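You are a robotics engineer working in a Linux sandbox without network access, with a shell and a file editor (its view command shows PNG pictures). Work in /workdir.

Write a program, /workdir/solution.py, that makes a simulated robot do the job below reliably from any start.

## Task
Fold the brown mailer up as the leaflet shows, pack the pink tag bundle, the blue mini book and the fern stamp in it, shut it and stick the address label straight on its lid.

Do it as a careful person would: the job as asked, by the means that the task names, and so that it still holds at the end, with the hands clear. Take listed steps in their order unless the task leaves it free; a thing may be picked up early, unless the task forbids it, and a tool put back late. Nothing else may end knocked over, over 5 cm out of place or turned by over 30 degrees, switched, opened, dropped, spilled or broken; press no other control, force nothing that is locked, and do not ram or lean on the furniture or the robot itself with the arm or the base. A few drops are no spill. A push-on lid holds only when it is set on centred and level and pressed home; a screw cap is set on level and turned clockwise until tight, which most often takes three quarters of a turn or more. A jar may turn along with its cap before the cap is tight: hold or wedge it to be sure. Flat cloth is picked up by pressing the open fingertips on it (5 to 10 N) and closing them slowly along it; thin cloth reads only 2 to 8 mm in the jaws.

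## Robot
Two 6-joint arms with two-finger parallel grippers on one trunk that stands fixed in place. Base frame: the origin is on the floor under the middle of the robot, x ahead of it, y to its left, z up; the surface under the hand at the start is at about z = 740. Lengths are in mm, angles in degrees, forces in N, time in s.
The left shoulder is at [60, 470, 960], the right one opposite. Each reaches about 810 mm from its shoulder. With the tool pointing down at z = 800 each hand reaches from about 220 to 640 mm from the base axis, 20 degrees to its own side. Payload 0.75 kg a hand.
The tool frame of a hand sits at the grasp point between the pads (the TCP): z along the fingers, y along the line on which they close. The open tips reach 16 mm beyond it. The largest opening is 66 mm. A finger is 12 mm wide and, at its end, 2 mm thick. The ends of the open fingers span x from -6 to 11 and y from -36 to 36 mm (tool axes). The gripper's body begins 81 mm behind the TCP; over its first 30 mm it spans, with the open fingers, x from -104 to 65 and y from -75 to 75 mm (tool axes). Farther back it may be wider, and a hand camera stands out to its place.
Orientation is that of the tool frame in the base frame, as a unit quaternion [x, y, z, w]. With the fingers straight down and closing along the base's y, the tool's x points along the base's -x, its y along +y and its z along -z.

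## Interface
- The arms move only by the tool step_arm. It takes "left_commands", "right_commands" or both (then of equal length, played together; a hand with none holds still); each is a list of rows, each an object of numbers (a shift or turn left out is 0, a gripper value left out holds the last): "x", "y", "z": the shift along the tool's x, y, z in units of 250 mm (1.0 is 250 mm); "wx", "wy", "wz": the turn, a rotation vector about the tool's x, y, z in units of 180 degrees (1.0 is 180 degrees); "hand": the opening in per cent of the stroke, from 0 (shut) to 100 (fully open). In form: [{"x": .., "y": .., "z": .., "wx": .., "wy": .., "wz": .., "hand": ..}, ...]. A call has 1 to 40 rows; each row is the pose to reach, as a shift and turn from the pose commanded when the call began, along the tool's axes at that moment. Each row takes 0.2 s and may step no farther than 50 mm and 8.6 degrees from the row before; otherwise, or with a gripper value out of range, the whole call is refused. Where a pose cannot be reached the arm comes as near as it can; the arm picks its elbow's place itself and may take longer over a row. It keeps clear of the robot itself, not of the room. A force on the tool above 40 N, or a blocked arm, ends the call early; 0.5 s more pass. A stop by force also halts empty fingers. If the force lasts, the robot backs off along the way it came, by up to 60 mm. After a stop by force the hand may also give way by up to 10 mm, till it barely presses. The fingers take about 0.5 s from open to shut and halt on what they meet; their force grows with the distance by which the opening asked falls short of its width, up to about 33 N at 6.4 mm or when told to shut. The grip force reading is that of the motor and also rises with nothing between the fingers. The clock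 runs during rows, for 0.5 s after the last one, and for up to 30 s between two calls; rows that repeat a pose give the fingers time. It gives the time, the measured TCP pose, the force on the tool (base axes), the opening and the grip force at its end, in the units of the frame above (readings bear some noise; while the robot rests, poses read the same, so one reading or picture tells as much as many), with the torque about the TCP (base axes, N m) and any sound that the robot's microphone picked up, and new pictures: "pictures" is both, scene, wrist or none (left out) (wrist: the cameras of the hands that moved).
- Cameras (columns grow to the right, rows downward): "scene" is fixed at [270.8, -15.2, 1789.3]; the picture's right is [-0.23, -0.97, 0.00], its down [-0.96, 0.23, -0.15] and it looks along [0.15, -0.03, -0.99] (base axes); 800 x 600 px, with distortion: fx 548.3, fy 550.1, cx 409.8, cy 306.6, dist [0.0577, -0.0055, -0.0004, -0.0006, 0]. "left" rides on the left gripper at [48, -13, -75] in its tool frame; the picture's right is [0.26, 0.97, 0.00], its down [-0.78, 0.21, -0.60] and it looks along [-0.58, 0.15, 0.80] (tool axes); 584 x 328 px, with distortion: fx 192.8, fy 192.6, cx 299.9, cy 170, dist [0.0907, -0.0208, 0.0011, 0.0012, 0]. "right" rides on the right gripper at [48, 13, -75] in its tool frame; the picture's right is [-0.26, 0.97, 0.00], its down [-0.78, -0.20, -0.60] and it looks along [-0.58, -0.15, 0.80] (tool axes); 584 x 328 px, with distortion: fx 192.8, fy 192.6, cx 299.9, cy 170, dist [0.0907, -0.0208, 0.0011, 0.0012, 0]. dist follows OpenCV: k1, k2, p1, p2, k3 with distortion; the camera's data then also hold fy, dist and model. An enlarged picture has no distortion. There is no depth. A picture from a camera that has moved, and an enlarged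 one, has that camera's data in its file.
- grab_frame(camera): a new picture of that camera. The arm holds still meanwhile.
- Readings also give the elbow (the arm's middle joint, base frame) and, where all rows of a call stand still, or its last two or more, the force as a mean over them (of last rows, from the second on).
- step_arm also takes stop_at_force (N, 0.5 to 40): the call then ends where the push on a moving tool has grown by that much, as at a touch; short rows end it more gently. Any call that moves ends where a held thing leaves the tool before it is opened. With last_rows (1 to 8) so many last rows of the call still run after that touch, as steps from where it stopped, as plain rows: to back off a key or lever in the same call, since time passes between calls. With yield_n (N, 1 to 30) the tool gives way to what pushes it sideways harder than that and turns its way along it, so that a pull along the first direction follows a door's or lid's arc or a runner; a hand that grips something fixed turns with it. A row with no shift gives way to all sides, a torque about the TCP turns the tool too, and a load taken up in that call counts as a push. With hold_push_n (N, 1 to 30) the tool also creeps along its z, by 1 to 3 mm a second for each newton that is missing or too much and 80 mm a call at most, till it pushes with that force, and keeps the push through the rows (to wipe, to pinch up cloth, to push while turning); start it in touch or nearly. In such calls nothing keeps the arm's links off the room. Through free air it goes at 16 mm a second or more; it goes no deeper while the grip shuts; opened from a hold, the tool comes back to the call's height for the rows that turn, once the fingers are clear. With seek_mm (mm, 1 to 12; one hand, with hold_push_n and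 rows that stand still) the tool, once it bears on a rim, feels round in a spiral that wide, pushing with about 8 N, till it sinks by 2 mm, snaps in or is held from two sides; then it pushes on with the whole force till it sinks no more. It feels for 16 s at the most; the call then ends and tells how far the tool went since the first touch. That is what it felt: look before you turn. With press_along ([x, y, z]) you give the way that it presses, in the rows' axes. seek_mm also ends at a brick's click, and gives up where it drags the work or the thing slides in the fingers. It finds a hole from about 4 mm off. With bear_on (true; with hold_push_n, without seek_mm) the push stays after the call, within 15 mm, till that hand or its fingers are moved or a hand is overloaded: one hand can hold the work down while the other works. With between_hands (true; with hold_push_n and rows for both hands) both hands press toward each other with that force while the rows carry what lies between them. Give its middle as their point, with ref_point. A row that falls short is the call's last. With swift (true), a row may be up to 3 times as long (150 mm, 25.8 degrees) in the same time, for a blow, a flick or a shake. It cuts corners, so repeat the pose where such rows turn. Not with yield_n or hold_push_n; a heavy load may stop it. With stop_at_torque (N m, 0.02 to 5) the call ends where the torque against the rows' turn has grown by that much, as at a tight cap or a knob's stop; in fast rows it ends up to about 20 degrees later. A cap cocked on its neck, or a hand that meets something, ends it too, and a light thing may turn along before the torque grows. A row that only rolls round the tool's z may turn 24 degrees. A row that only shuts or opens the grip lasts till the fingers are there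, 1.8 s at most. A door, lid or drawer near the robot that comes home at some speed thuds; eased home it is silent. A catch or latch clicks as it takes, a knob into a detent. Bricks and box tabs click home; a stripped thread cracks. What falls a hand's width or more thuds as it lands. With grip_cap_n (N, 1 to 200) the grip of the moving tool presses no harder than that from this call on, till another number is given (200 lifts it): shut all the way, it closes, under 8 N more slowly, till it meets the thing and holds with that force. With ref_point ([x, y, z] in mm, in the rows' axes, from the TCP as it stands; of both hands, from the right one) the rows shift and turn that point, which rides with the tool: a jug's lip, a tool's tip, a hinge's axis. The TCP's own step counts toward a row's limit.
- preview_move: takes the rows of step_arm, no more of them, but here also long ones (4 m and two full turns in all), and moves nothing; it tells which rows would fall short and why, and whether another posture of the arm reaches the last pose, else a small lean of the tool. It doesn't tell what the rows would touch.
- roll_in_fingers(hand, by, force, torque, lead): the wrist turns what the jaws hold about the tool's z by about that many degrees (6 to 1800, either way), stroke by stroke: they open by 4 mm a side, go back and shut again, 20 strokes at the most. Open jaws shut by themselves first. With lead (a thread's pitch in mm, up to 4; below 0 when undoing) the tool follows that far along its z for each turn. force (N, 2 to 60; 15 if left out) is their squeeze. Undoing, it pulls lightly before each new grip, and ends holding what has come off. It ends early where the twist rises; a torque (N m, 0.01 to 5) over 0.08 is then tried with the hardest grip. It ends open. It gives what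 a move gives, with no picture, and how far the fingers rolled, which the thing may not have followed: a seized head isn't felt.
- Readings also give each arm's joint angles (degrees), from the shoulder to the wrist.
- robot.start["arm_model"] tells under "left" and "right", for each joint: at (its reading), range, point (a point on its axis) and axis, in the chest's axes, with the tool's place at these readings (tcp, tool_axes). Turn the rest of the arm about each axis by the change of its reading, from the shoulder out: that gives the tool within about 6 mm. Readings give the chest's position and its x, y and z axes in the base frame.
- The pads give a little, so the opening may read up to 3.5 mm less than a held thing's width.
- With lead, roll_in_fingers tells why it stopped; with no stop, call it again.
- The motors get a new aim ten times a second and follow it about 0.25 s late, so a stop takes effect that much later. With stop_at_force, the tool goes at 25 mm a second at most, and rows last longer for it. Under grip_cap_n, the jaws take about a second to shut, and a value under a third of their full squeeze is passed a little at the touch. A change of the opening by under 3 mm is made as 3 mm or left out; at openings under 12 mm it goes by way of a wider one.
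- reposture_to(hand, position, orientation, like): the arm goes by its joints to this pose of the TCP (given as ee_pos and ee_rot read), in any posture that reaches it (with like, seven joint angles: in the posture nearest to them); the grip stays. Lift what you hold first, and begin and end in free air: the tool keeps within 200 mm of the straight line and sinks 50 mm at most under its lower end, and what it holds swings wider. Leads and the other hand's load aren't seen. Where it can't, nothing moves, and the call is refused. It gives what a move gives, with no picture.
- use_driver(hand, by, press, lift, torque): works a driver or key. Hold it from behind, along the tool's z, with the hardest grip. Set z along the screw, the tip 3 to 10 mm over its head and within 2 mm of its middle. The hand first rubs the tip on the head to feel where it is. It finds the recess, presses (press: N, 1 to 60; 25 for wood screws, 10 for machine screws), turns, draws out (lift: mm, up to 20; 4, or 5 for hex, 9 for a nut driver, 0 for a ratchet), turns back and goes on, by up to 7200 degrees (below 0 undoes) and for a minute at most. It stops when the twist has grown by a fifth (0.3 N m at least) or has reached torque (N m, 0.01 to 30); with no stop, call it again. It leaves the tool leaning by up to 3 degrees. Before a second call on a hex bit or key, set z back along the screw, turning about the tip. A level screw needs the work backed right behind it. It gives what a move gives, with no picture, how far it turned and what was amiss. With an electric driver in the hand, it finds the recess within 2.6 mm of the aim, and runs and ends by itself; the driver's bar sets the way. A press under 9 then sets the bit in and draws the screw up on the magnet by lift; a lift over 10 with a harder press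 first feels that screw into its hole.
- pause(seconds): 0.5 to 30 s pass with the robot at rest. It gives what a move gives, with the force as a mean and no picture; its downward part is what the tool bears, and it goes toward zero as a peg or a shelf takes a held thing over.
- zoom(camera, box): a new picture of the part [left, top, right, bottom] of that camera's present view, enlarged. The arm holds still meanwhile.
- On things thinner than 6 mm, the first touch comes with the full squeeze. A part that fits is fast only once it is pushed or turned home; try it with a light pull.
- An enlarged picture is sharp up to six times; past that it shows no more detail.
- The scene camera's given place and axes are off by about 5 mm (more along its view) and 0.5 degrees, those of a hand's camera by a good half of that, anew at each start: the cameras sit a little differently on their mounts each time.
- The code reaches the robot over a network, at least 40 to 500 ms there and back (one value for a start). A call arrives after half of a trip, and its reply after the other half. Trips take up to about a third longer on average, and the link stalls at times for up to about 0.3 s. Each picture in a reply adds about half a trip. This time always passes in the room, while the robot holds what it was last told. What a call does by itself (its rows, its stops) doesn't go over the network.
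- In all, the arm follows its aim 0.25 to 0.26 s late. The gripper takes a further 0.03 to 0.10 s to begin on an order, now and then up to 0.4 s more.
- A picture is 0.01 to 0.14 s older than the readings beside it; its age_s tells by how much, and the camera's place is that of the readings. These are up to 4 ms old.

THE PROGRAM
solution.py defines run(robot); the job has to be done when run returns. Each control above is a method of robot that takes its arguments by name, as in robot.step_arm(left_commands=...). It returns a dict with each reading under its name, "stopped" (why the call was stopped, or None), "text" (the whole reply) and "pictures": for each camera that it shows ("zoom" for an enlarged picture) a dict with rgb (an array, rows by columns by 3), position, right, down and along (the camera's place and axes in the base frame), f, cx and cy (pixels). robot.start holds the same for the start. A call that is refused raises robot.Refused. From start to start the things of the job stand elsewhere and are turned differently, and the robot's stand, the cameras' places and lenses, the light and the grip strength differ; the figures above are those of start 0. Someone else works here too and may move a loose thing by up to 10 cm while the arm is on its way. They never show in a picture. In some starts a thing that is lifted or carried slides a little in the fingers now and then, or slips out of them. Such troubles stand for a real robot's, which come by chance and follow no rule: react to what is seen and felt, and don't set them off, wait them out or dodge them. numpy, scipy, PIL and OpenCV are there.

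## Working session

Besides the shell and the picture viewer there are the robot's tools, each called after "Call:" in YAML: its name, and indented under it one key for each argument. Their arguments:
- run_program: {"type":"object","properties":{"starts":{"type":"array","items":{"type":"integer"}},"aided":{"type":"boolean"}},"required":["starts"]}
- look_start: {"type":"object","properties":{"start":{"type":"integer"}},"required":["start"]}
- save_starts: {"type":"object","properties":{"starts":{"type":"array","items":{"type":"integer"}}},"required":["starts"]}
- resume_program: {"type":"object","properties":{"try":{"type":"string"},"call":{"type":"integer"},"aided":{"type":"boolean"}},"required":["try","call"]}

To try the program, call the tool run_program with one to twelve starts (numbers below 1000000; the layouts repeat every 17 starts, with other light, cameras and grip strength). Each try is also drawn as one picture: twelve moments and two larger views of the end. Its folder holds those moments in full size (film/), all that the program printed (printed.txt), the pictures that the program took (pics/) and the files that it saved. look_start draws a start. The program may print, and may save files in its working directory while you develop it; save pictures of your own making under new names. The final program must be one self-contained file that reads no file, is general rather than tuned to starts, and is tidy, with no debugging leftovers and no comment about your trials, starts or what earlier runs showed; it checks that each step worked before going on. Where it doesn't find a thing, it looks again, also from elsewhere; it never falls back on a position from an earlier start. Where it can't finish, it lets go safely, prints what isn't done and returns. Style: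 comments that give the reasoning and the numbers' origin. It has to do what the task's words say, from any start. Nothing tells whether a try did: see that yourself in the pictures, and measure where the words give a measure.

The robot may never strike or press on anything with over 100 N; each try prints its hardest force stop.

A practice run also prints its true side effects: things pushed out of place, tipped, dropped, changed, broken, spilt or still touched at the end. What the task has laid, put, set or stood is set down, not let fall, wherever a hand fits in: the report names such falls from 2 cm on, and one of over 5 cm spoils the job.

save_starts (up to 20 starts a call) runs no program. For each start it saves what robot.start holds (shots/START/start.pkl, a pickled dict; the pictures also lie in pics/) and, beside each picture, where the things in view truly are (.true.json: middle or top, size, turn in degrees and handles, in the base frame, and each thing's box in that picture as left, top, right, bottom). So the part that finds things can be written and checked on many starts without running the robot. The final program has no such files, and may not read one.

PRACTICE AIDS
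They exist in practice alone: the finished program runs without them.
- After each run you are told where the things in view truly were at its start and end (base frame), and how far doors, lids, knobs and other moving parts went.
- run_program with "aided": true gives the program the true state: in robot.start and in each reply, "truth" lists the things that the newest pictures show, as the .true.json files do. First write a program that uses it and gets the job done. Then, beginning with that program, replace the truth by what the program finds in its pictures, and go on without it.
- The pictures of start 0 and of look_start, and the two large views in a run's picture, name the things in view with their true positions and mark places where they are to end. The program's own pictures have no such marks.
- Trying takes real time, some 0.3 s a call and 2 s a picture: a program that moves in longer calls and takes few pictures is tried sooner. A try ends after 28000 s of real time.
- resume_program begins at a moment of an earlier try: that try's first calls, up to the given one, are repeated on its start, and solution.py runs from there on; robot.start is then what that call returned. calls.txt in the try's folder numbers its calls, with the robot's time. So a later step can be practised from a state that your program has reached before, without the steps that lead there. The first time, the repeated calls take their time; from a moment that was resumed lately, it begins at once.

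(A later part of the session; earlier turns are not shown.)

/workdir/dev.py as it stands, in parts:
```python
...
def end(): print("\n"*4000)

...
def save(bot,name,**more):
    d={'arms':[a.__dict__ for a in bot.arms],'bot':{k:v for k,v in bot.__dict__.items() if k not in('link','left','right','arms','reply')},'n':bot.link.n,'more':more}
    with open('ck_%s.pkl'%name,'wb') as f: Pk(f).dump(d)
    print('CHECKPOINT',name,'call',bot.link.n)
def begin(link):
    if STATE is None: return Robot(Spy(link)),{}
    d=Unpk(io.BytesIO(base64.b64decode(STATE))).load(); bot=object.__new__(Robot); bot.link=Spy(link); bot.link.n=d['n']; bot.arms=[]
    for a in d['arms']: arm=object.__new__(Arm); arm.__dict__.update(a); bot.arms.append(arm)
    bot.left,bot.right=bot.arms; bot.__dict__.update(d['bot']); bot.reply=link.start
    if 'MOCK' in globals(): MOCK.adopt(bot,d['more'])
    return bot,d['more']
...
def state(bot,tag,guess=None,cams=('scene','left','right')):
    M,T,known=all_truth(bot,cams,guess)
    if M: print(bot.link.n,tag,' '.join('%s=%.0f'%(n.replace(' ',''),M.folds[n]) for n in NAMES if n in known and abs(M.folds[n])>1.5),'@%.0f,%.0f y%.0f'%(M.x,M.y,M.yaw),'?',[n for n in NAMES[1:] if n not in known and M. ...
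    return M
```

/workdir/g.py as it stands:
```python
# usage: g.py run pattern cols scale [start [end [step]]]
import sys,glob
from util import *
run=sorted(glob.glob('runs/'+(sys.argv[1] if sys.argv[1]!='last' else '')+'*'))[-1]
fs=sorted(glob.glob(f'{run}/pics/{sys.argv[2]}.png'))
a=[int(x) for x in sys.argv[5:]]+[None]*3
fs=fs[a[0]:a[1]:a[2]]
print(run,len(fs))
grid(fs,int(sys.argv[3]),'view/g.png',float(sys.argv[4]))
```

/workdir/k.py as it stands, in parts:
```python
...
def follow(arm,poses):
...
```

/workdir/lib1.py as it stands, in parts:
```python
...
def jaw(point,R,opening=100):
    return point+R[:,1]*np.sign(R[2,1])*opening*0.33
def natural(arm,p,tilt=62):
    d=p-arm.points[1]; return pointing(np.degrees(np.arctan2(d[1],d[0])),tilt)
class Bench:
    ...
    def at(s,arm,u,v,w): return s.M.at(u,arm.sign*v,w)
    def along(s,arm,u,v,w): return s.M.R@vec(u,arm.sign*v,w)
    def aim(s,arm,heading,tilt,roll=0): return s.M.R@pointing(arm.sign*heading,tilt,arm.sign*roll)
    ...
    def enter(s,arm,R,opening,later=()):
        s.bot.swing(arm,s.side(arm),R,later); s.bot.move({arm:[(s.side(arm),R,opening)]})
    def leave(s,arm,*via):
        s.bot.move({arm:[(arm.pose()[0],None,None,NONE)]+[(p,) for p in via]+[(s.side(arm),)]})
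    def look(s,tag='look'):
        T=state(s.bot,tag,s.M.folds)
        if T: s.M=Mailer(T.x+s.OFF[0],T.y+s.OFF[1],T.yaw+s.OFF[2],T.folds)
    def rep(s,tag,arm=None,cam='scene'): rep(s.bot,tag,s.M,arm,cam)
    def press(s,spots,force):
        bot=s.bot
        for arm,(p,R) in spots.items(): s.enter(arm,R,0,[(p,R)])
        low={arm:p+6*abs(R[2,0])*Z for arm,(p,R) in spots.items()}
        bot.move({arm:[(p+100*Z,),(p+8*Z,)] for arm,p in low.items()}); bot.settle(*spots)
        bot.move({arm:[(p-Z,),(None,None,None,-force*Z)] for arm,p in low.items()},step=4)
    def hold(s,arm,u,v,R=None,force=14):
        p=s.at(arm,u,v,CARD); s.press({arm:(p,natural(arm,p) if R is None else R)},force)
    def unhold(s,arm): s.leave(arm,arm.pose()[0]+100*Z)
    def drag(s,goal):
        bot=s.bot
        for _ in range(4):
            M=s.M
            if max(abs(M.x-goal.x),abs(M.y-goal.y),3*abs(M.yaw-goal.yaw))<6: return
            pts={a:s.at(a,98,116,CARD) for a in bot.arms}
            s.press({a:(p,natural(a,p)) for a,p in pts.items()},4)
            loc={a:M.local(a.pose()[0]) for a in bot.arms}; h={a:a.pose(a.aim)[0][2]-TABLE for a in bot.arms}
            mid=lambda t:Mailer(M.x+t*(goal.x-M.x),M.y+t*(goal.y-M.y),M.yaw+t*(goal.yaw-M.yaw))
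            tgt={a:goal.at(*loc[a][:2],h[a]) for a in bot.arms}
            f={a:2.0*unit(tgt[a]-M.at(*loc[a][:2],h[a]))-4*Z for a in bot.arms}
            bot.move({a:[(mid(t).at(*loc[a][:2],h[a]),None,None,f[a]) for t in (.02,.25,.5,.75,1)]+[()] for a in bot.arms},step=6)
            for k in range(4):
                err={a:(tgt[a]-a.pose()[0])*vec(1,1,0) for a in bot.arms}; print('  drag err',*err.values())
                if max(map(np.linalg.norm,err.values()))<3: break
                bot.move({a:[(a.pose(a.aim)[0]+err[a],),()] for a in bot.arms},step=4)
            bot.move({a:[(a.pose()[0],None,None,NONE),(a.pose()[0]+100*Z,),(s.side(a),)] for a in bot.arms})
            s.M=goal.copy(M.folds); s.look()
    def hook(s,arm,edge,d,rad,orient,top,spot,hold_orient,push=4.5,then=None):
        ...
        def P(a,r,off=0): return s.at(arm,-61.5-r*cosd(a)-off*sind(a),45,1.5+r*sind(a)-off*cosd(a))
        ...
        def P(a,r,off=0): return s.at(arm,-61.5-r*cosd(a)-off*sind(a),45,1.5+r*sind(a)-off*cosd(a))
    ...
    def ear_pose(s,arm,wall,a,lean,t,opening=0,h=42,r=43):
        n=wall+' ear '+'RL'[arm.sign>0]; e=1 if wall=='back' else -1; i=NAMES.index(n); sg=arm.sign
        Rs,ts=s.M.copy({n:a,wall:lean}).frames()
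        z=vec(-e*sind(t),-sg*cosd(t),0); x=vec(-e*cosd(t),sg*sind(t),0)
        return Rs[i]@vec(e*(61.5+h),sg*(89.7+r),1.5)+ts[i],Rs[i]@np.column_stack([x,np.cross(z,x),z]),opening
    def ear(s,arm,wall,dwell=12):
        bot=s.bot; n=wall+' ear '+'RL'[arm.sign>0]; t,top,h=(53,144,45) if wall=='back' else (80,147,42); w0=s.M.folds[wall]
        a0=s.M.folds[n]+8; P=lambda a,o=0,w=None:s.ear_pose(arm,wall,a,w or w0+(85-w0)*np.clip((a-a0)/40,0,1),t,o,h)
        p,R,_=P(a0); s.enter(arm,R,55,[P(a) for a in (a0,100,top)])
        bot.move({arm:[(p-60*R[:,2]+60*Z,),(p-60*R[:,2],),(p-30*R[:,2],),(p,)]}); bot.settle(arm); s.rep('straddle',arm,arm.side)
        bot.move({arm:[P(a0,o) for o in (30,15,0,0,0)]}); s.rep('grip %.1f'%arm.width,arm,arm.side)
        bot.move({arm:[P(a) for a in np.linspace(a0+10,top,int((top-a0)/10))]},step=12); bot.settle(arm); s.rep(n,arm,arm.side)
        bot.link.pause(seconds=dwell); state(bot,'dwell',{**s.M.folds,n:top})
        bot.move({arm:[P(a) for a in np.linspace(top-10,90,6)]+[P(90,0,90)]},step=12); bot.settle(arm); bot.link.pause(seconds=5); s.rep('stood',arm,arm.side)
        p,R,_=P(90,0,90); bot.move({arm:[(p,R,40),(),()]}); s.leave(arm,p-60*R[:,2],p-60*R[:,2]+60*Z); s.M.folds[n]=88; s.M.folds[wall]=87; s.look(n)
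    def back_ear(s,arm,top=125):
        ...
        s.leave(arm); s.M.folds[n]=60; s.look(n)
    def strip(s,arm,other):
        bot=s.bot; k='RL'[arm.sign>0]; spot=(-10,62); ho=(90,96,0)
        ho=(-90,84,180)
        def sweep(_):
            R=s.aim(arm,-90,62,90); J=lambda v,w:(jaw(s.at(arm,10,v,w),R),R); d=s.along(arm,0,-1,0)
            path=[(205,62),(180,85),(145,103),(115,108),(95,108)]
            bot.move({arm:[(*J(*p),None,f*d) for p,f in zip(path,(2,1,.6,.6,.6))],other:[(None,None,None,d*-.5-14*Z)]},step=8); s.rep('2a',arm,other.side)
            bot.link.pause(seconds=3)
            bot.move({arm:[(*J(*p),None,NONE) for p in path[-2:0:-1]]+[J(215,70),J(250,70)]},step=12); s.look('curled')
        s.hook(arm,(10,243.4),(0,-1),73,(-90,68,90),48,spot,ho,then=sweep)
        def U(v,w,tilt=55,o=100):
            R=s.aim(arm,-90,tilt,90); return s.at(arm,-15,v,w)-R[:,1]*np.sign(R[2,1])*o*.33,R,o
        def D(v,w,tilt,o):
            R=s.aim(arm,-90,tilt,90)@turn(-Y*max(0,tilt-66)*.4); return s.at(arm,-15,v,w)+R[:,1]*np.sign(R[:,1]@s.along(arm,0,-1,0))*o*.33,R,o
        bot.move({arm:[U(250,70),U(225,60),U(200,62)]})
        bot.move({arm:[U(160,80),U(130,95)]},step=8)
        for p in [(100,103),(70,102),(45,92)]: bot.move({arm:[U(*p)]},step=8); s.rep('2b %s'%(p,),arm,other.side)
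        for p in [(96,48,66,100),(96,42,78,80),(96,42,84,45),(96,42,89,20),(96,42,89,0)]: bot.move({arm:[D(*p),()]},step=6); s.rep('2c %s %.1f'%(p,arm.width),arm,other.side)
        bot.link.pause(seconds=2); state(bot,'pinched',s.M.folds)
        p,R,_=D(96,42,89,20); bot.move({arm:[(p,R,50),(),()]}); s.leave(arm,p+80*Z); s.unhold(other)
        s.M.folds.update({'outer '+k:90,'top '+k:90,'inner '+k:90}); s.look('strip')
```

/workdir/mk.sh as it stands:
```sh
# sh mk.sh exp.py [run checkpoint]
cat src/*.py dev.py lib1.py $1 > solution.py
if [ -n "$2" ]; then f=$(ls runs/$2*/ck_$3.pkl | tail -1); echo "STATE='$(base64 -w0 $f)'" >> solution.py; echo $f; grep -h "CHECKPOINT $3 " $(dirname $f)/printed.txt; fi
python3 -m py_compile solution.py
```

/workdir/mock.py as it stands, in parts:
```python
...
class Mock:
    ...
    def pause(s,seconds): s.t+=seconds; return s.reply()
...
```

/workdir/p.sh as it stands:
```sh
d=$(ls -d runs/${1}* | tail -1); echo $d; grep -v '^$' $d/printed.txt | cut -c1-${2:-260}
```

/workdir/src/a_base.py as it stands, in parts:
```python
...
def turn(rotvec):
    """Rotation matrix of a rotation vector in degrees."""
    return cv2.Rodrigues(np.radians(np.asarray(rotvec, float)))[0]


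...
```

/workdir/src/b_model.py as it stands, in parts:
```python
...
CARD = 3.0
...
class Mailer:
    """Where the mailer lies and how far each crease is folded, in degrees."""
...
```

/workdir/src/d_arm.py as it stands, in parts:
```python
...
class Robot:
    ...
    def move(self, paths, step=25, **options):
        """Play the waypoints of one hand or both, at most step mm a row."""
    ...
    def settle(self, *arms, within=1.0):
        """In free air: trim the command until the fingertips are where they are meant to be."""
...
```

View /workdir/runs/028_start16/film.png

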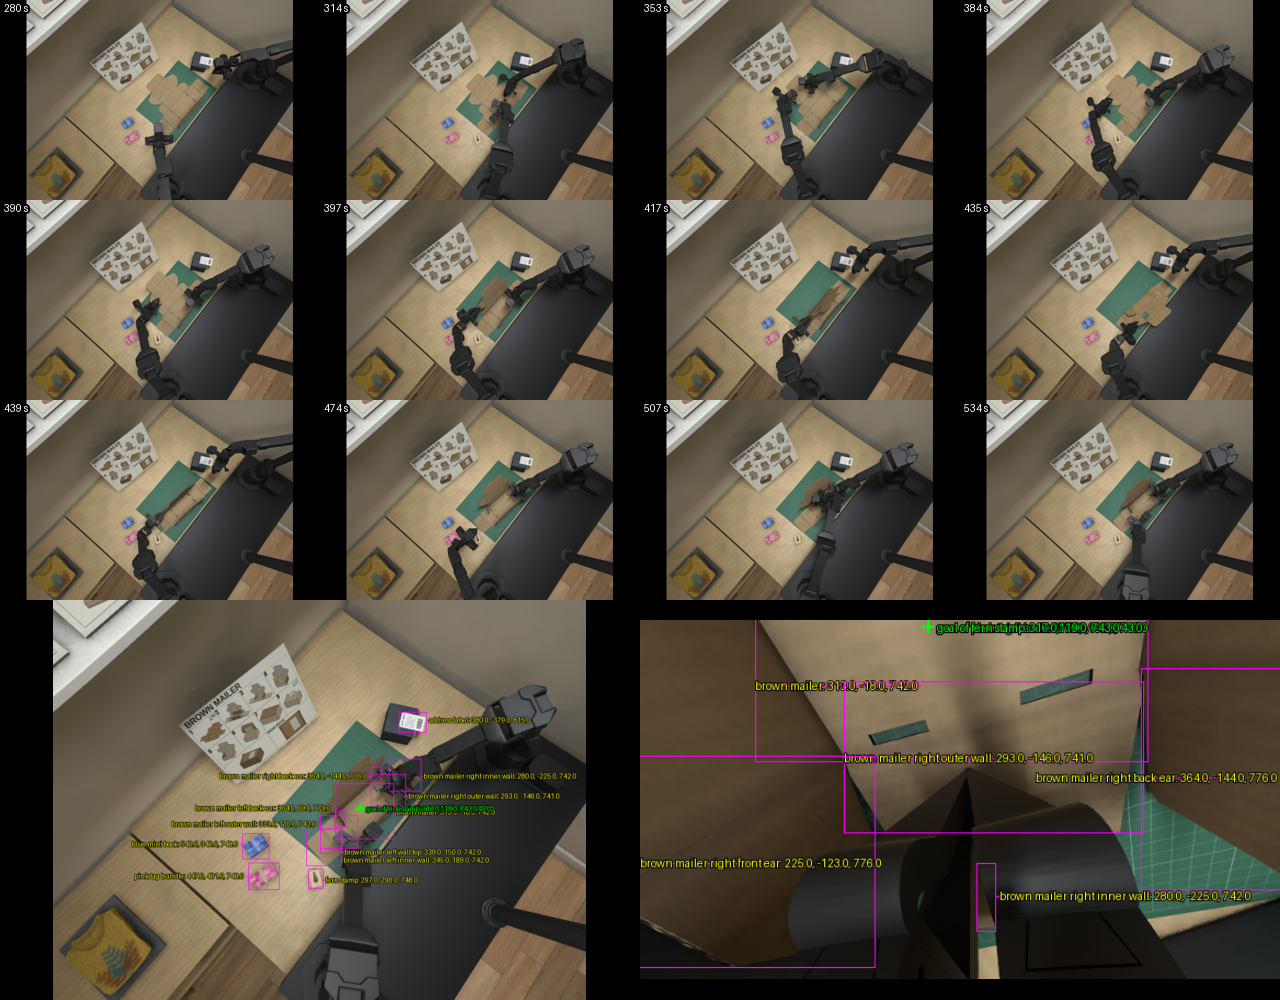

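```bash
cd /workdir; cat > /tmp/a.py <<'E'
exec(open('k.py').read())
exec(open('lib1.py').read())
class B: pass
for x,y,yaw in ((313,-18,-9),(300,-10,0),(300,-10,5),(300,60,0),(330,-10,0)):
  b=Bench(B(),Mailer(x,y,yaw,dict(front=86,back=85)),0)
  for arm in (L,Rr):
   for t in (80,70,60):
    ps=[b.ear_pose(arm,'front',a,86,t) for a in np.linspace(-4,147,16)]
    print(x,y,yaw,arm.side,t,follow(arm,ps))
E
python3 /tmp/a.py
```

```text
313 -18 -9 left 80 ['margin -5 j5 32..69 j4 -4..10 j6 -180..-42 elbow 76', 'margin -9 j5 -69..-32 j4 -184..-170 j6 0..138 elbow 76']
313 -18 -9 left 70 ['margin -5 j5 22..85 j4 -4..30 j6 -180..-67 elbow 62', 'margin -9 j5 -85..-22 j4 -184..-150 j6 -0..113 elbow 62']
313 -18 -9 left 60 ['margin -6 j5 20..103 j4 -4..69 j6 -181..-110 elbow 44', 'margin -9 j5 -103..-20 j4 -184..-111 j6 -1..70 elbow 44']
313 -18 -9 right 80 ['margin 12 j5 28..66 j4 -3..9 j6 -163..-10 elbow 85']
313 -18 -9 right 70 ['margin 10 j5 13..80 j4 1..29 j6 -165..-20 elbow 73', 'margin -4 j5 -80..-13 j4 -179..-151 j6 15..160 elbow 73']
313 -18 -9 right 60 ['margin 9 j5 6..95 j4 3..125 j6 -166..-111 elbow 60', 'margin -2 j5 -95..-6 j4 -177..-55 j6 14..69 elbow 60']
300 -10 0 left 80 ['margin 5 j5 29..68 j4 -2..9 j6 -170..-23 elbow 80']
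300 -10 0 left 70 ['margin 4 j5 16..83 j4 -1..28 j6 -171..-43 elbow 67', 'margin -6 j5 -83..-16 j4 -181..-151 j6 9..137 elbow 67']
300 -10 0 left 60 ['margin 4 j5 11..100 j4 1..88 j6 -171..-109 elbow 51', 'margin -4 j5 -100..-11 j4 -179..-92 j6 9..71 elbow 51']
300 -10 0 right 80 ['margin 4 j5 28..65 j4 -2..10 j6 -171..-25 elbow 86']
300 -10 0 right 70 ['margin 3 j5 15..80 j4 -1..31 j6 -172..-49 elbow 74', 'margin -6 j5 -80..-15 j4 -181..-149 j6 8..131 elbow 74']
300 -10 0 right 60 ['margin 3 j5 12..95 j4 0..95 j6 -172..-115 elbow 60', 'margin -5 j5 -95..-12 j4 -180..-85 j6 8..65 elbow 60']
300 -10 5 left 80 ['margin 10 j5 30..69 j4 -2..9 j6 -165..-13 elbow 79']
300 -10 5 left 70 ['margin 9 j5 15..84 j4 1..27 j6 -166..-25 elbow 66', 'margin -4 j5 -84..-15 j4 -179..-153 j6 14..155 elbow 66']
300 -10 5 left 60 ['margin 8 j5 6..100 j4 3..100 j6 -167..-106 elbow 50', 'margin -2 j5 -100..-6 j4 -177..-80 j6 13..74 elbow 50']
300 -10 5 right 80 ['margin -1 j5 28..65 j4 -3..11 j6 -176..-36 elbow 86']
300 -10 5 right 70 ['margin -1 j5 17..79 j4 -2..32 j6 -176..-64 elbow 74', 'margin -7 j5 -79..-17 j4 -182..-148 j6 4..116 elbow 74']
300 -10 5 right 60 ['margin -2 j5 16..95 j4 -2..84 j6 -177..-117 elbow 61', 'margin -7 j5 -95..-16 j4 -182..-96 j6 3..63 elbow 61']
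300 60 0 left 80 ['margin 2 j5 24..59 j4 -3..11 j6 -173..-32 elbow 99']
300 60 0 left 70 ['margin 1 j5 13..73 j4 -2..38 j6 -174..-67 elbow 88', 'margin -7 j5 -73..-13 j4 -182..-142 j6 6..113 elbow 88']
300 60 0 left 60 ['margin 0 j5 15..86 j4 -1..102 j6 -175..-125 elbow 77', 'margin -6 j5 -86..-15 j4 -181..-77 j6 5..55 elbow 77']
300 60 0 right 80 ['margin 7 j5 34..76 j4 -2..8 j6 -168..-19 elbow 62']
300 60 0 right 70 ['margin 6 j5 20..95 j4 0..24 j6 -169..-32 elbow 44', 'margin -5 j5 -95..-20 j4 -180..-156 j6 11..148 elbow 44']
300 60 0 right 60 []
330 -10 0 left 80 ['margin 2 j5 31..70 j4 -3..9 j6 -173..-29 elbow 75']
330 -10 0 left 70 ['margin 1 j5 18..86 j4 -1..28 j6 -174..-49 elbow 61', 'margin -6 j5 -86..-18 j4 -181..-152 j6 6..131 elbow 61']
330 -10 0 left 60 ['margin 1 j5 13..104 j4 -1..77 j6 -174..-106 elbow 42', 'margin -6 j5 -104..-13 j4 -181..-103 j6 6..73 elbow 42']
330 -10 0 right 80 ['margin 1 j5 29..67 j4 -3..10 j6 -174..-31 elbow 81']
330 -10 0 right 70 ['margin 1 j5 17..82 j4 -2..30 j6 -174..-55 elbow 69', 'margin -7 j5 -82..-17 j4 -182..-150 j6 6..125 elbow 68']
330 -10 0 right 60 ['margin 0 j5 14..98 j4 -1..82 j6 -175..-112 elbow 53', 'margin -6 j5 -98..-14 j4 -181..-98 j6 5..68 elbow 53']
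```

```bash
cd /workdir; python3 - <<'E'
s=open('lib1.py').read()
s=s.replace("a0=s.M.folds[n]+8; P=","a0=s.M.folds[n]+8 if wall=='back' else 12; P=")
s=s.replace("p,R,_=P(a0); s.enter(arm,R,55,[P(a) for a in (a0,100,top)])","p,R,_=P(a0); s.enter(arm,R,55 if wall=='back' else 100,[P(a) for a in (a0,100,top)])")
s=s.replace("bot.move({arm:[P(a0,o) for o in (30,15,0,0,0)]})","bot.move({arm:[P(a0,o) for o in (50,30,15,0,0,0)]})")
s=s.replace("    def rep(s,tag,","    def ck(s,name): save(s.bot,name,M=s.M,OFF=s.OFF)\n    def rep(s,tag,")
open('lib1.py','w').write(s)
E
cat > e18.py <<'E'
def run(link):
    bot,S=begin(link); L,Rr=bot.left,bot.right
    try:
        b=Bench(bot,S['M'],S['OFF']); 
        b.hold(Rr,-10,115,b.aim(Rr,-90,86,180),force=10)
        b.back_ear(L); b.ear(L,'back'); b.ear(L,'front')
        b.unhold(Rr)
        b.look(); b.ck('ears')
        b.strip(L,Rr); b.ck('stripL')
    except Exception as e: print('FAILED',traceback.format_exc()[-500:])
    end()
E
sh mk.sh e18.py 028 back; python3 mock.py 16 | grep -v '@332'
```

```text
runs/028_start16/ck_back.pkl
CHECKPOINT back call 267
MOCK call 291 hands near 29.0
MOCK call 297 hands near 22.0
FAILED ^
  File "solution.py", line 878, in ear
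    bot.move({arm:[P(a) for a in np.linspace(a0+10,top,int((top-a0)/10))]},step=12); bot.settle(arm); s.rep(n,arm,arm.side)
    ~~~~~~~~^^^^^^^^^^^^^^^^^^^^^^^^^^^^^^^^^^^^^^^^^^^^^^^^^^^^^^^^^^^^^^^^^^^^^^^
  File "solution.py", line 424, in move
    rows = self.plan(paths, step)
  File "solution.py", line 417, in plan
    raise Failed('the %s hand cannot reach %s' % (arm.side, np.round(goal[arm][0])))
Failed: the left hand cannot reach [275.  45. 785.]

start 16 t 73 calls 43
```

```bash
cd /workdir; python3 - <<'E'
s=open('lib1.py').read()
s=s.replace("a0=s.M.folds[n]+8 if wall=='back' else 12; P=","a0=s.M.folds[n]+8; P=")
s=s.replace("55 if wall=='back' else 100","55").replace("(80,147,42)","(80,142,42)")
s=s.replace("def drag(s,goal):","def drag(s,goal,spot=(98,116),orient=None):")
s=s.replace("pts={a:s.at(a,98,116,CARD) for a in bot.arms}","pts={a:s.at(a,*spot,CARD) for a in bot.arms}")
s=s.replace("s.press({a:(p,natural(a,p)) for a,p in pts.items()},4)","s.press({a:(p,s.aim(a,*orient) if orient else natural(a,p)) for a,p in pts.items()},4)")
open('lib1.py','w').write(s)
s=open('e18.py').read()
s=s.replace("        b.hold(Rr,-10","        b.drag(Mailer(305,-10,4),(0,135),(-90,60))\n        b.hold(Rr,-10")
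open('e18.py','w').write(s)
E
sh mk.sh e18.py 028 back; python3 mock.py 16 | grep -v '@332'
```

```text
runs/028_start16/ck_back.pkl
CHECKPOINT back call 267
  drag err [ 0. -0. -0.] [0.1 0.1 0. ]
MOCK call 302 hands near 29.0
MOCK call 308 hands near 21.0
CHECKPOINT ears call 340
MOCK call 348 left platform [189. 255. 840.]
  hook [-0.1  0.1 -0.1] [-0.1  0.1 -0.1] [-0.2  0.2 -0.1] [-0.3  0.1 -0.1]
MOCK call 367 hands near 28.0
MOCK call 381 hands near 18.0
CHECKPOINT stripL call 386
start 16 t 192 calls 119
```

Call:
resume_program:
  try: "028_start16"
  call: 267
  aided: true

```text
start 16: the program ran to its end; ended at 698 s after 166 calls; force stops 0; side effects: none; picture: runs/029_start16/film.png
truly, at the start (base frame, mm): brown mailer middle [332.0, -29.0, 741.0], turned -87.0 degrees; pink tag bundle middle [447.0, 401.0, 748.0], turned -108.0 degrees; brown mailer inside top [336.0, -29.0, 743.0], turned -87.0 degrees; blue mini book middle [540.0, 340.0, 748.0], turned 75.0 degrees; fern stamp middle [297.0, 290.0, 748.0], turned -36.0 degrees; address label middle [380.0, -379.0, 815.0], turned -65.0 degrees; brown mailer back wall middle [430.0, -23.0, 741.0], turned to -0.0 degrees (shut 90.0, open 0.0); brown mailer front wall middle [234.0, -35.0, 741.0], turned to 0.0 degrees (shut 90.0, open 0.0); brown mailer right outer wall middle [339.0, -159.0, 741.0], turned to 0.0 degrees (shut 90.0, open 0.0); brown mailer right back ear middle [435.0, -141.0, 741.0], turned to 0.0 degrees (shut 90.0, open 0.0); brown mailer right front ear middle [242.0, -152.0, 741.0], turned to -0.0 degrees (shut 90.0, open 0.0); brown mailer left outer wall middle [324.0, 101.0, 741.0], turned to 0.0 degrees (shut 90.0, open 0.0); brown mailer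 right wall top middle [342.0, -199.0, 741.0], turned to 0.0 degrees (shut 90.0, open 0.0); brown mailer left back ear middle [421.0, 94.0, 741.0], turned to 0.0 degrees (shut 90.0, open 0.0); brown mailer left front ear middle [228.0, 83.0, 741.0], turned to -0.0 degrees (shut 90.0, open 0.0); brown mailer lid middle [526.0, -18.0, 741.0], turned to -0.0 degrees (shut 90.0, open 0.0)
truly, at the end (base frame, mm): brown mailer middle [312.0, -4.0, 741.0], turned -88.0 degrees; pink tag bundle middle [447.0, 401.0, 748.0], turned -108.0 degrees; brown mailer inside top [316.0, -3.0, 743.0], turned -88.0 degrees; blue mini book middle [540.0, 340.0, 748.0], turned 75.0 degrees; fern stamp middle [296.0, 291.0, 748.0], turned -34.0 degrees; address label middle [380.0, -379.0, 815.0], turned -65.0 degrees; brown mailer left inner wall middle [305.0, 185.0, 774.0], turned to 58.1 degrees (shut 90.0, open 0.0); brown mailer left lid wing middle [388.0, 108.0, 873.0], turned to 2.8 degrees (shut 90.0, open 0.0); brown mailer right lid wing middle [397.0, -110.0, 873.0], turned to -0.8 degrees (shut 90.0, open 0.0); brown mailer right inner wall middle [319.0, -213.0, 742.0], turned to 0.1 degrees (shut 90.0, open 0.0); brown mailer left wall top middle [306.0, 166.0, 742.0], turned to 5.5 degrees (shut 90.0, open 0.0); brown mailer right wall top middle [318.0, -173.0, 742.0], turned to 0.1 degrees (shut 90.0, open 0.0); label feeder middle [414.0, -363.0, 777.0], turned -65.0 degrees; brown mailer right front ear middle [245.0, -123.0, 776.0], turned to -12.0 degrees (shut 90.0, open 0.0); brown mailer left front ear middle [271.0, 88.0, 779.0], turned to 84.7 degrees (shut 90.0, open 0.0); brown mailer left back ear middle [347.0, 95.0, 779.0], turned to 75.2 degrees (shut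 90.0, open 0.0)
truly, parts that move: brown mailer back wall turns from 90 (shut) to 0 (open) degrees: -0 at the start, -0 to 147.9 on the way, 84.1 at the end; brown mailer front wall turns from 90 (shut) to 0 (open) degrees: 0 at the start, 0 to 90.3 on the way, 83.8 at the end; brown mailer right outer wall turns from 90 (shut) to 0 (open) degrees: 0 at the start, -1.5 to 0.6 on the way, 0 at the end; brown mailer right back ear turns from 90 (shut) to 0 (open) degrees: 0 at the start, -13 to 0 on the way, -12.9 at the end; brown mailer right front ear turns from 90 (shut) to 0 (open) degrees: -0 at the start, -12.1 to -0 on the way, -12 at the end; brown mailer left outer wall turns from 90 (shut) to 0 (open) degrees: 0 at the start, 0 to 12.8 on the way, 0 at the end; brown mailer right wall top turns from 90 (shut) to 0 (open) degrees: 0 at the start, -0.2 to 0.6 on the way, 0.1 at the end; brown mailer left back ear turns from 90 (shut) to 0 (open) degrees: 0 at the start, -27.8 to 143.2 on the way, 75.2 at the end
```

```bash
cd /workdir; sh p.sh 029 200
```

```text
runs/029_start16
  drag err [ 1.  -1.2 -0. ] [-0.1 -0.1 -0. ]
281 look front=86 back=81 frontearL=-12 backearL=-13 wingL=3 frontearR=-12 @312,-14 y1 ? ['back ear R']
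  drag err [-0.1 -0.9 -0. ] [-1.1 -0.6 -0. ]
295 look front=84 back=83 lid=-4 frontearL=-12 backearL=-13 wingL=3 frontearR=-12 backearR=-13 @311,-13 y3 ? []
309 behind  tip [ 92. 133.  31.] err [-1.2  0.5  0.7] F [-0.  1.  3.] backearL=-13 backearR=-13 front=86 frontearR=-12 wingL=3 @311,-13,742 y3 t0
311 60  tip [ 27. 120.  38.] err [-0.2  1.8  0.3] F [ 4. -1. -0.] backearL=55 backearR=-13 frontearL=-12 frontearR=-12 wingL=3 @311,-13,743 y3 t1
313 125  tip [23. 70. 33.] err [ 0.5  3.3 -0.8] F [-2.  4.  3.] back=77 backearL=117 backearR=-13 frontearL=-12 frontearR=-12 wingL=3 @311,-13,742 y3 t0
318 back ear L front=86 back=77 lid=-5 wingL=3 frontearR=-12 backearR=-13 @311,-13 y3 ? ['front ear L', 'back ear L', 'outer L', 'top L']
325 straddle  tip [ 34. 106.  54.] err [ 1.   0.  -0.5] F [ 2. -4. -4.] backearL=60 backearR=-13 frontearL=-12 frontearR=-12 wingL=3 @311,-13,742 y3 t0
327 grip 2.0  tip [ 33. 106.  54.] err [ 0.2  0.5 -0.1] F [ 2. -4.  0.] backearL=67 backearR=-13 frontearL=-12 frontearR=-12 wingL=3 @311,-13,741 y3 t0
332 back ear L  tip [38. 54. 49.] err [-2.5 -0.7  0.4] F [  4. -18.  -0.] back=84 backearL=143 backearR=-13 front=86 frontearR=-12 lid=-10 wingL=3 @309,-12,741 y4 t0
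336 dwell front=86 back=84 lid=-10 frontearL=-12 backearL=143 wingL=3 frontearR=-12 backearR=-13 @309,-12 y4 ? ['top L', 'wing R']
342 stood  tip [19. 90. 46.] err [ 0.6 -0.  -0.6] F [-5.  3.  6.] back=90 backearL=90 backearR=-13 front=86 frontearL=-12 frontearR=-12 wingL=3 @312,-11,741 y2 t0
347 back ear L front=86 back=86 lid=-6 wingL=3 outerL=-4 topL=12 frontearR=-12 backearR=-13 @312,-11 y2 ? ['front ear L', 'back ear L']
354 straddle  tip [-69. 132.  44.] err [-1.3 -0.5  0.4] F [ 2. -5. -4.] backearL=75 backearR=-13 frontearL=-12 frontearR=-12 @312,-11,742 y2 t0
356 grip 2.0  tip [-69. 132.  44.] err [-1.4 -0.6  1.1] F [ 2. -4.  0.] backearL=75 backearR=-13 front=85 frontearL=-4 frontearR=-12 @312,-11,742 y3 t0
362 front ear L  tip [-39.  54.  47.] err [ 0.1 -2.1  1.8] F [-0. -1.  5.] back=86 backearL=75 backearR=-13 front=85 frontearL=142 frontearR=-12 @312,-11,741 y3 t0
366 dwell front=85 back=86 frontearL=142 backearL=75 frontearR=-12 backearR=-13 @312,-11 y3 ? ['lid', 'wing L', 'wing R']
372 stood  tip [-18.  89.  44.] err [ 0.7 -0.6  0.7] F [ 5. -9.  0.] backearL=75 backearR=-13 front=90 frontearL=89 frontearR=-12 @312,-11,741 y3 t0
377 front ear L front=87 back=86 lid=-6 wingL=3 outerL=-4 topL=11 frontearR=-12 backearR=-13 @312,-11 y3 ? ['front ear L', 'back ear L']
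381 look front=89 back=85 lid=-5 frontearL=85 wingL=3 frontearR=-12 backearR=-13 @311,-11 y3 ? ['back ear L']
CHECKPOINT ears call 381
  hook [1.  0.  1.7] [ 0.1  0.  -0. ] [0.4 1.9 0.5] [-2.6  3.5 -0.4]
398 hooked  back=84 backearL=75 backearR=-13 front=87 frontearR=-12 innerL=29 topL=19 @312,-4,741 y2 t0
400 2a  tip [  8.  66. 124.] err [-2.4 -0.2  0.6] F [-3.  6. -0.] back=84 backearL=75 backearR=-13 front=87 frontearL=85 frontearR=-12 lid=-6 wingL=3 @312,-4,741 y2 t0
405 curled front=87 back=84 lid=-6 wingL=3 topL=4 innerL=24 frontearR=-12 backearR=-13 @312,-4 y2 ? ['front ear L', 'back ear L', 'wing R', 'inner R']
409 2b (100, 103)  tip [-15. 130.  83.] err [-0.2  3.  -1.3] F [-3.  6.  2.] back=84 backearL=75 backearR=-13 front=87 frontearL=85 frontearR=-12 innerL=77 outerL=12 topL=18 @312,-4,741 y2 t0
411 2b (70, 102)  tip [-15. 100.  83.] err [-0.2  2.9 -0.6] F [-2.  6.  2.] back=84 backearL=75 backearR=-13 front=87 frontearL=85 frontearR=-12 innerL=105 outerL=12 topL=17 @312,-4,741 y2 t0
413 2b (45, 92)  tip [-18.  73.  73.] err [-2.5  0.6  0.2] F [-2.  3.  1.] back=84 backearL=75 backearR=-13 front=87 frontearL=85 frontearR=-12 wingL=3 @312,-4,741 y2 t0
415 2c (96, 48, 66, 100) 66.0  tip [-17.  65.  61.] err [-2.1 -0.4 -0.8] F [-2.  4.  0.] back=84 backearL=75 backearR=-13 front=87 frontearL=85 frontearR=-12 wingL=3 @312,-4,741 y2 t0
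417 2c (96, 42, 78, 80) 52.8  tip [-15.  71.  49.] err [0.4 1.3 1.5] F [-2.  6.  2.] back=84 backearL=75 backearR=-13 front=86 frontearL=85 frontearR=-12 topL=6 @312,-4,741 y2 t0
419 2c (96, 42, 84, 45) 29.9  tip [-14.  82.  44.] err [0.7 1.  0.7] F [-4.  6.  2.] back=84 backearL=75 backearR=-13 front=85 frontearL=85 frontearR=-12 innerL=58 topL=6 @312,-4,741 y2 t0
421 2c (96, 42, 89, 20) 13.0  tip [-13.  91.  43.] err [1.6 1.6 0.7] F [-4.  5.  1.] back=84 backearL=75 backearR=-13 front=85 frontearL=85 frontearR=-12 innerL=58 topL=6 @312,-4,741 y2 t0
423 2c (96, 42, 89, 0) 2.2  tip [-14.  93.  44.] err [ 1.4 -3.1  1.9] F [  5. -12.  -1.] back=84 backearL=75 backearR=-13 front=84 frontearL=86 frontearR=-12 innerL=58 topL=6 @312,-4,741 y2 t0
427 pinched front=84 back=84 frontearL=86 backearL=75 topL=6 innerL=58 frontearR=-12 backearR=-13 @312,-4 y2 ? ['lid', 'wing L', 'wing R', 'inner R']
433 strip front=85 back=84 lid=-6 frontearL=85 backearL=75 wingL=3 topL=6 innerL=58 frontearR=-12 backearR=-13 @312,-4 y2 ? []
CHECKPOINT stripL call 433
```

```bash
cd /workdir; ls runs/029_start16/pics | grep png | tail -32 | tr '\n' ' '; grep -n "" runs/029_start16/calls.txt | sed -n 395,402p | cut -c1-200; python3 g.py 029 '*_right' 4 0.55 -14
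```

```text
405_left.png 407_left.png 413_left.png 416_scene.png 417_left.png 418_right.png 424_left.png 427_scene.png 428_left.png 429_right.png 431_scene.png 432_left.png 433_right.png 450_scene.png 452_right.png 455_scene.png 456_left.png 457_right.png 461_right.png 463_right.png 465_right.png 467_right.png 469_right.png 471_right.png 473_right.png 475_right.png 477_scene.png 478_left.png 479_right.png 483_scene.png 484_left.png 485_right.png 395:395 646.2 s step_arm
396:396 649.0 s step_arm
397:397 654.7 s step_arm
398:398 654.8 s grab_frame
399:399 659.7 s step_arm
400:400 659.8 s grab_frame
401:401 663.5 s pause
402:402 667.3 s step_arm
runs/029_start16 14
```

View /workdir/view/g.png

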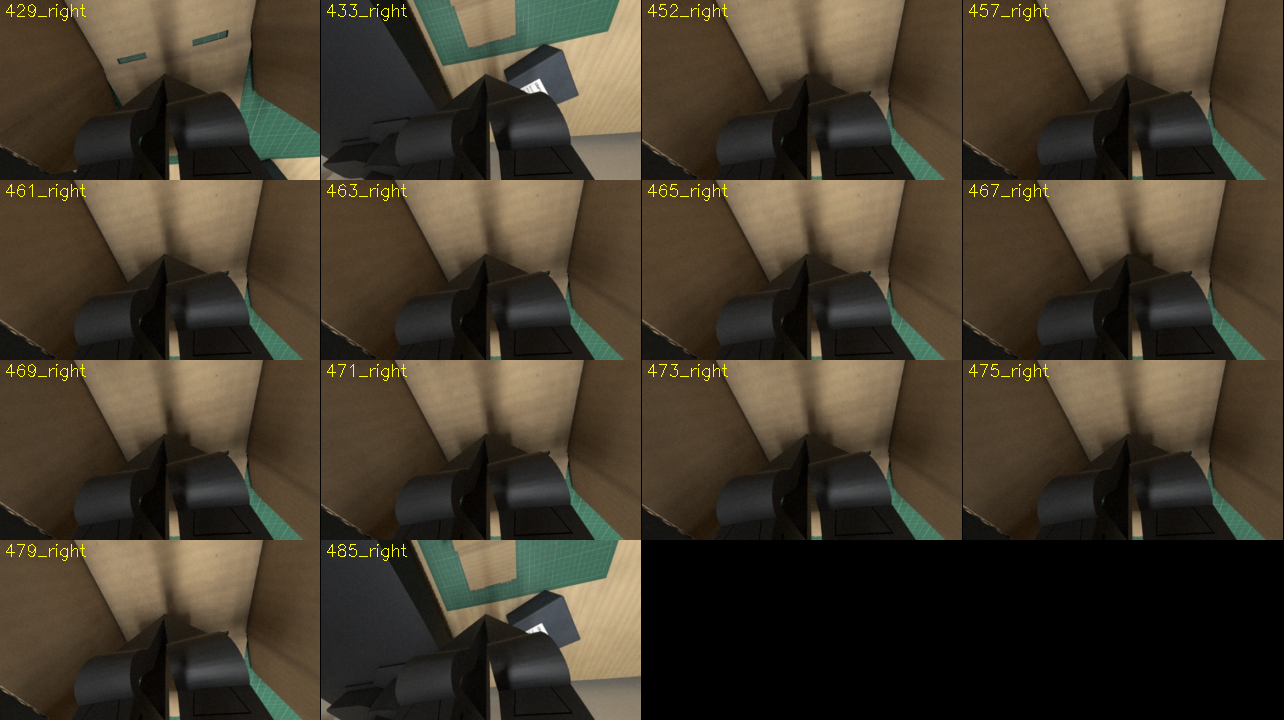

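```bash
cd /workdir; ls -lt /tmp/*.py | head -20; sh p.sh 024 200 | tail -32
```

```text
-rw-r--r-- 1 agent agent 365 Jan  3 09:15 /tmp/a.py
CHECKPOINT ears call 325
  hook [ 1.4  0.  -0.2] [ 1.6 -0.2  0. ] [ 1.7  1.9 -0. ] [-2.1  2.6  0.2]
342 hooked  back=69 backearL=78 front=82 frontearR=-4 innerL=34 topL=14 @296,-8,741 y-6 t0
348 look front=83 back=70 lid=-3 frontearL=87 backearL=78 wingL=6 innerL=12 frontearR=-4 @296,-7 y-6 ? ['back ear R']
363 2a (232, 8)  tip [ 13. 208.  21.] err [ 3.1  5.1 -2.8] F [-3.  5.  2.] back=69 backearL=78 front=82 frontearR=-4 innerL=13 @296,-7,741 y-6 t0
365 2a (222, 22)  tip [ 11. 195.  37.] err [ 1.4  2.3 -0.5] F [-0.  2. -4.] back=69 backearL=78 front=82 frontearR=-4 innerL=19 outerL=4 topL=4 @296,-7,741 y-6 t0
367 2a (205, 55)  tip [ 11. 178.  70.] err [ 0.6  1.7 -0.4] F [-0.  1. -5.] back=69 backearL=78 front=82 frontearL=87 frontearR=-4 innerL=25 outerL=14 topL=8 @296,-7,741 y-6 t0
369 2a (180, 85)  tip [ 11. 152. 101.] err [0.8 0.9 0.4] F [-0.  2. -4.] back=69 backearL=78 front=82 frontearL=87 frontearR=-4 innerL=28 outerL=29 topL=11 @296,-7,741 y-6 t0
371 2a (145, 105)  tip [ 12. 117. 121.] err [1.7 0.9 0.2] F [-3.  5.  0.] back=69 backearL=78 front=82 frontearR=-4 innerL=27 outerL=50 topL=10 wingL=6 @296,-7,741 y-6 t0
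373 2a (115, 112)  tip [ 12.  88. 127.] err [ 1.7  2.  -0.1] F [-4.  5.  1.] back=69 backearL=79 front=82 frontearR=-4 innerL=26 outerL=66 topL=9 wingL=6 @296,-7,741 y-6 t0
377 curled front=82 back=69 backearL=78 outerL=29 innerL=14 frontearR=-4 @296,-7 y-6 ? ['lid', 'front ear L', 'wing L', 'wing R', 'inner R']
380 2b (160, 80)  tip [-13. 187.  62.] err [1.6 0.4 0.8] F [-0.  2. -4.] back=69 front=82 frontearL=87 frontearR=-4 innerL=31 outerL=42 topL=4 @296,-7,741 y-6 t0
382 2b (130, 95)  tip [-14. 159.  77.] err [1.4 1.9 0.7] F [ 0.  2. -4.] back=69 backearL=78 front=82 frontearL=87 frontearR=-4 innerL=31 outerL=61 topL=4 @296,-7,741 y-6 t0
384 2b (100, 103)  tip [-15. 129.  82.] err [ 0.3  2.  -1.6] F [-4.  4.  2.] back=69 backearL=84 front=82 frontearL=87 frontearR=-4 innerL=32 outerL=78 topL=5 @296,-7,741 y-6 t0
386 2b (70, 102)  tip [-14. 100.  82.] err [ 1.4  2.8 -0.9] F [-3.  6.  2.] back=69 backearL=92 front=82 frontearL=95 frontearR=-4 innerL=36 outerL=91 topL=8 @296,-7,741 y-6 t0
388 2b (45, 92)  tip [-12.  75.  74.] err [3.3 3.  1.2] F [-3.  7.  4.] back=69 backearL=97 front=82 frontearL=108 frontearR=-4 innerL=55 outerL=92 topL=17 @296,-7,741 y-6 t0
390 2c (96, 48, 66, 100) 65.8  tip [-12.  66.  63.] err [ 2.5 -0.3  1.6] F [-3.  6.  2.] back=69 backearL=96 front=82 frontearL=105 frontearR=-4 innerL=77 outerL=92 topL=18 @296,-7,741 y-6 t0
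392 2c (96, 42, 78, 80) 52.8  tip [-12.  70.  50.] err [ 2.6 -0.5  2.4] F [-3.  5.  3.] back=69 backearL=92 front=82 frontearL=92 frontearR=-4 innerL=105 outerL=90 topL=16 @296,-7,741 y-6 t0
394 2c (96, 42, 84, 45) 41.1  tip [-12.  73.  50.] err [ 2.8 -8.7  6.6] F [-1.  1.  4.] back=69 backearL=89 front=82 frontearL=90 frontearR=-4 innerL=112 outerL=90 topL=16 @296,-7,741 y-6 t0
396 2c (96, 42, 89, 20) 40.7  tip [-13.  73.  52.] err [  2.2 -16.6   9.8] F [ 0. -5.  4.] back=70 backearL=89 front=82 frontearL=90 frontearR=-4 innerL=112 outerL=90 topL=17 @296,-7,741 y-6 t0
398 2c (96, 42, 89, 0) 40.7  tip [-15.  80.  52.] err [  0.5 -15.7   9.9] F [  7. -15.  -1.] back=70 backearL=89 front=82 frontearL=90 frontearR=-4 innerL=111 outerL=90 topL=17 @295,1,741 y-6 t0
402 pinched front=82 back=70 frontearL=90 backearL=89 outerL=90 topL=16 innerL=112 frontearR=-4 @295,1 y-6 ? ['lid', 'wing L', 'wing R', 'inner R']
NOTE 403 stopped in row 7 (left hand): the held thing left the tool; the commanded pose is now the measured one
FAILED ine 908, in run
    b.strip(L,Rr); save(bot,'stripL',M=b.M,OFF=b.OFF)
    ~~~~~~~^^^^^^
  File "solution.py", line 896, in strip
    p,R,_=D(96,42,89,20); bot.move({arm:[(p,R,50),(),(),(p+80*Z,)]}); s.leave(arm); s.unhold(other)
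                          ~~~~~~~~^^^^^^^^^^^^^^^^^^^^^^^^^^^^^^^^^^
  File "solution.py", line 438, in move
    raise Failed(self.reply['stopped'])
<run_path>.Failed: stopped in row 7 (left hand): the held thing left the tool; the commanded pose is now the measured one
```

```bash
cd /workdir; python3 - <<'E'
s=open('lib1.py').read()
i=s.index("    def strip(s,arm,other):")
s=s[:i]+'''    def strip(s,arm,other,hook=True):
        bot=s.bot; k='RL'[arm.sign>0]; spot=(-10,62); ho=(-90,84,180)
        if hook: s.hook(arm,(10,243.4),(0,-1),73,(-90,68,90),72,spot,ho)
        s.hold(other,*spot,s.aim(other,*ho),force=10)
        def J(v,w,t): R=s.aim(arm,-90,t,90); return jaw(s.at(arm,0,v,w),R),R
        d=s.along(arm,0,-1,0)
        s.enter(arm,J(255,4,45)[1],100,[J(255,4,45),J(110,100,60)])
        bot.move({arm:[J(258,70,45),J(256,9,45)]}); bot.settle(arm)
        path=[(250,4,45),(226,4,45),(215,25,48),(190,55,52),(160,80,56),(130,95,60),(110,100,60)]
        bot.move({arm:[J(*p) for p in path]},step=8); s.rep('2a',arm,arm.side)
        bot.link.pause(seconds=2)
        bot.move({arm:[J(*p) for p in path[-2:2:-1]]+[J(225,45,55),J(270,45,55)]},step=12); s.look('curled')
        s.roll(arm,other)
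    def roll(s,arm,other):
        bot=s.bot; k='RL'[arm.sign>0]
        def U(v,w,tilt=55,o=100):
            R=s.aim(arm,-90,tilt,90); return s.at(arm,-15,v,w)-R[:,1]*np.sign(R[2,1])*o*.33,R,o
        def D(v,w,tilt,o):
            R=s.aim(arm,-90,tilt,90)@turn(-Y*max(0,tilt-66)*.4); return s.at(arm,-15,v,w)+R[:,1]*np.sign(R[:,1]@s.along(arm,0,-1,0))*o*.33,R,o
        bot.move({arm:[U(225,60),U(200,62)]})
        bot.move({arm:[U(160,80),U(130,95),U(100,103),U(70,102),U(45,92)]},step=8); s.rep('2b',arm,arm.side)
        for p in [(96,48,66,100),(96,42,78,80),(96,42,84,45),(96,42,89,20),(96,42,89,0)]: bot.move({arm:[D(*p),()]},step=6); s.rep('2c %s %.1f'%(p,arm.width),arm,arm.side)
        bot.link.pause(seconds=2); state(bot,'pinched',s.M.folds); s.ck('pinched')
        p,R,_=D(96,42,89,20); bot.move({arm:[(p,R,50),(),()]}); s.leave(arm,p+80*Z); s.unhold(other)
        s.M.folds.update({'outer '+k:90,'top '+k:90,'inner '+k:90}); s.look('strip')
'''
open('lib1.py','w').write(s)
E
cat > e19.py <<'E'
def run(link):
    bot,S=begin(link); L,Rr=bot.left,bot.right
    try:
        b=Bench(bot,S['M'],S['OFF']); 
        b.strip(L,Rr,False); b.ck('stripL')
    except Exception as e: print('FAILED',traceback.format_exc()[-500:])
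    end()
E
sh mk.sh e19.py 029 stripL; python3 mock.py 16 | grep -v '@332'
```

```text
runs/029_start16/ck_stripL.pkl
CHECKPOINT stripL call 433
MOCK call 457 hands near 29.0
CHECKPOINT pinched call 464
MOCK call 465 hands near 26.0
MOCK call 466 left limit [  39.   -1.  112. -171.  -75.   41.]
CHECKPOINT stripL call 470
start 16 t 50 calls 37
```

Call:
resume_program:
  try: "029_start16"
  call: 433
  aided: true

```text
start 16: the program ran to its end; ended at 717 s after 14 calls; force stops 1, the hardest at 48 N; side effects: parcel is still touched; picture: runs/030_start16/film.png
truly, at the start (base frame, mm): brown mailer middle [332.0, -29.0, 741.0], turned -87.0 degrees; pink tag bundle middle [447.0, 401.0, 748.0], turned -108.0 degrees; brown mailer inside top [336.0, -29.0, 743.0], turned -87.0 degrees; blue mini book middle [540.0, 340.0, 748.0], turned 75.0 degrees; fern stamp middle [297.0, 290.0, 748.0], turned -36.0 degrees; address label middle [380.0, -379.0, 815.0], turned -65.0 degrees; brown mailer back wall middle [430.0, -23.0, 741.0], turned to -0.0 degrees (shut 90.0, open 0.0); brown mailer front wall middle [234.0, -35.0, 741.0], turned to 0.0 degrees (shut 90.0, open 0.0); brown mailer right outer wall middle [339.0, -159.0, 741.0], turned to 0.0 degrees (shut 90.0, open 0.0); brown mailer right back ear middle [435.0, -141.0, 741.0], turned to 0.0 degrees (shut 90.0, open 0.0); brown mailer right front ear middle [242.0, -152.0, 741.0], turned to -0.0 degrees (shut 90.0, open 0.0); brown mailer left outer wall middle [324.0, 101.0, 741.0], turned to 0.0 degrees (shut 90.0, open 0.0); brown mailer right wall top middle [342.0, -199.0, 741.0], turned to 0.0 degrees (shut 90.0, open 0.0); brown mailer left back ear middle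 [421.0, 94.0, 741.0], turned to 0.0 degrees (shut 90.0, open 0.0); brown mailer left front ear middle [228.0, 83.0, 741.0], turned to -0.0 degrees (shut 90.0, open 0.0); brown mailer lid middle [526.0, -18.0, 741.0], turned to -0.0 degrees (shut 90.0, open 0.0)
truly, at the end (base frame, mm): brown mailer middle [312.0, -4.0, 741.0], turned -88.0 degrees; pink tag bundle middle [447.0, 401.0, 748.0], turned -108.0 degrees; brown mailer inside top [316.0, -3.0, 743.0], turned -88.0 degrees; blue mini book middle [540.0, 340.0, 748.0], turned 75.0 degrees; fern stamp middle [298.0, 289.0, 749.0], turned -32.0 degrees; address label middle [380.0, -379.0, 815.0], turned -65.0 degrees; brown mailer left inner wall middle [306.0, 184.0, 777.0], turned to 57.0 degrees (shut 90.0, open 0.0); brown mailer right outer wall middle [316.0, -133.0, 742.0], turned to 0.0 degrees (shut 90.0, open 0.0); brown mailer right front ear middle [244.0, -123.0, 776.0], turned to -12.0 degrees (shut 90.0, open 0.0); brown mailer left wall top middle [306.0, 166.0, 743.0], turned to 7.7 degrees (shut 90.0, open 0.0); brown mailer front wall middle [246.0, -6.0, 778.0], turned to 84.1 degrees (shut 90.0, open 0.0); brown mailer right back ear middle [387.0, -118.0, 776.0], turned to -12.9 degrees (shut 90.0, open 0.0); brown mailer back wall middle [377.0, -2.0, 778.0], turned to 83.9 degrees (shut 90.0, open 0.0); brown mailer right wall top middle [317.0, -173.0, 742.0], turned to 0.1 degrees (shut 90.0, open 0.0); brown mailer left outer wall middle [308.0, 126.0, 742.0], turned to 1.0 degrees (shut 90.0, open 0.0); brown mailer right inner wall middle [318.0, -213.0, 742.0], turned to 0.1 degrees (shut 90.0, open 0.0)
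truly, parts that move: brown mailer back wall turns from 90 (shut) to 0 (open) degrees: -0 at the start, -0 to 85.2 on the way, 83.9 at the end; brown mailer front wall turns from 90 (shut) to 0 (open) degrees: 0 at the start, 0 to 90.5 on the way, 84.1 at the end; brown mailer right outer wall turns from 90 (shut) to 0 (open) degrees: 0 at the start, 0 to 0.6 on the way, 0 at the end; brown mailer right back ear turns from 90 (shut) to 0 (open) degrees: 0 at the start, -13 to 0 on the way, -12.9 at the end; brown mailer right front ear turns from 90 (shut) to 0 (open) degrees: -0 at the start, -12 to -0 on the way, -12 at the end; brown mailer left outer wall turns from 90 (shut) to 0 (open) degrees: 0 at the start, 0 to 14.2 on the way, 1 at the end; brown mailer right wall top turns from 90 (shut) to 0 (open) degrees: 0 at the start, 0 to 0.1 on the way, 0.1 at the end; brown mailer left back ear turns from 90 (shut) to 0 (open) degrees: 0 at the start, -13 to 142.9 on the way, 76.5 at the end
```

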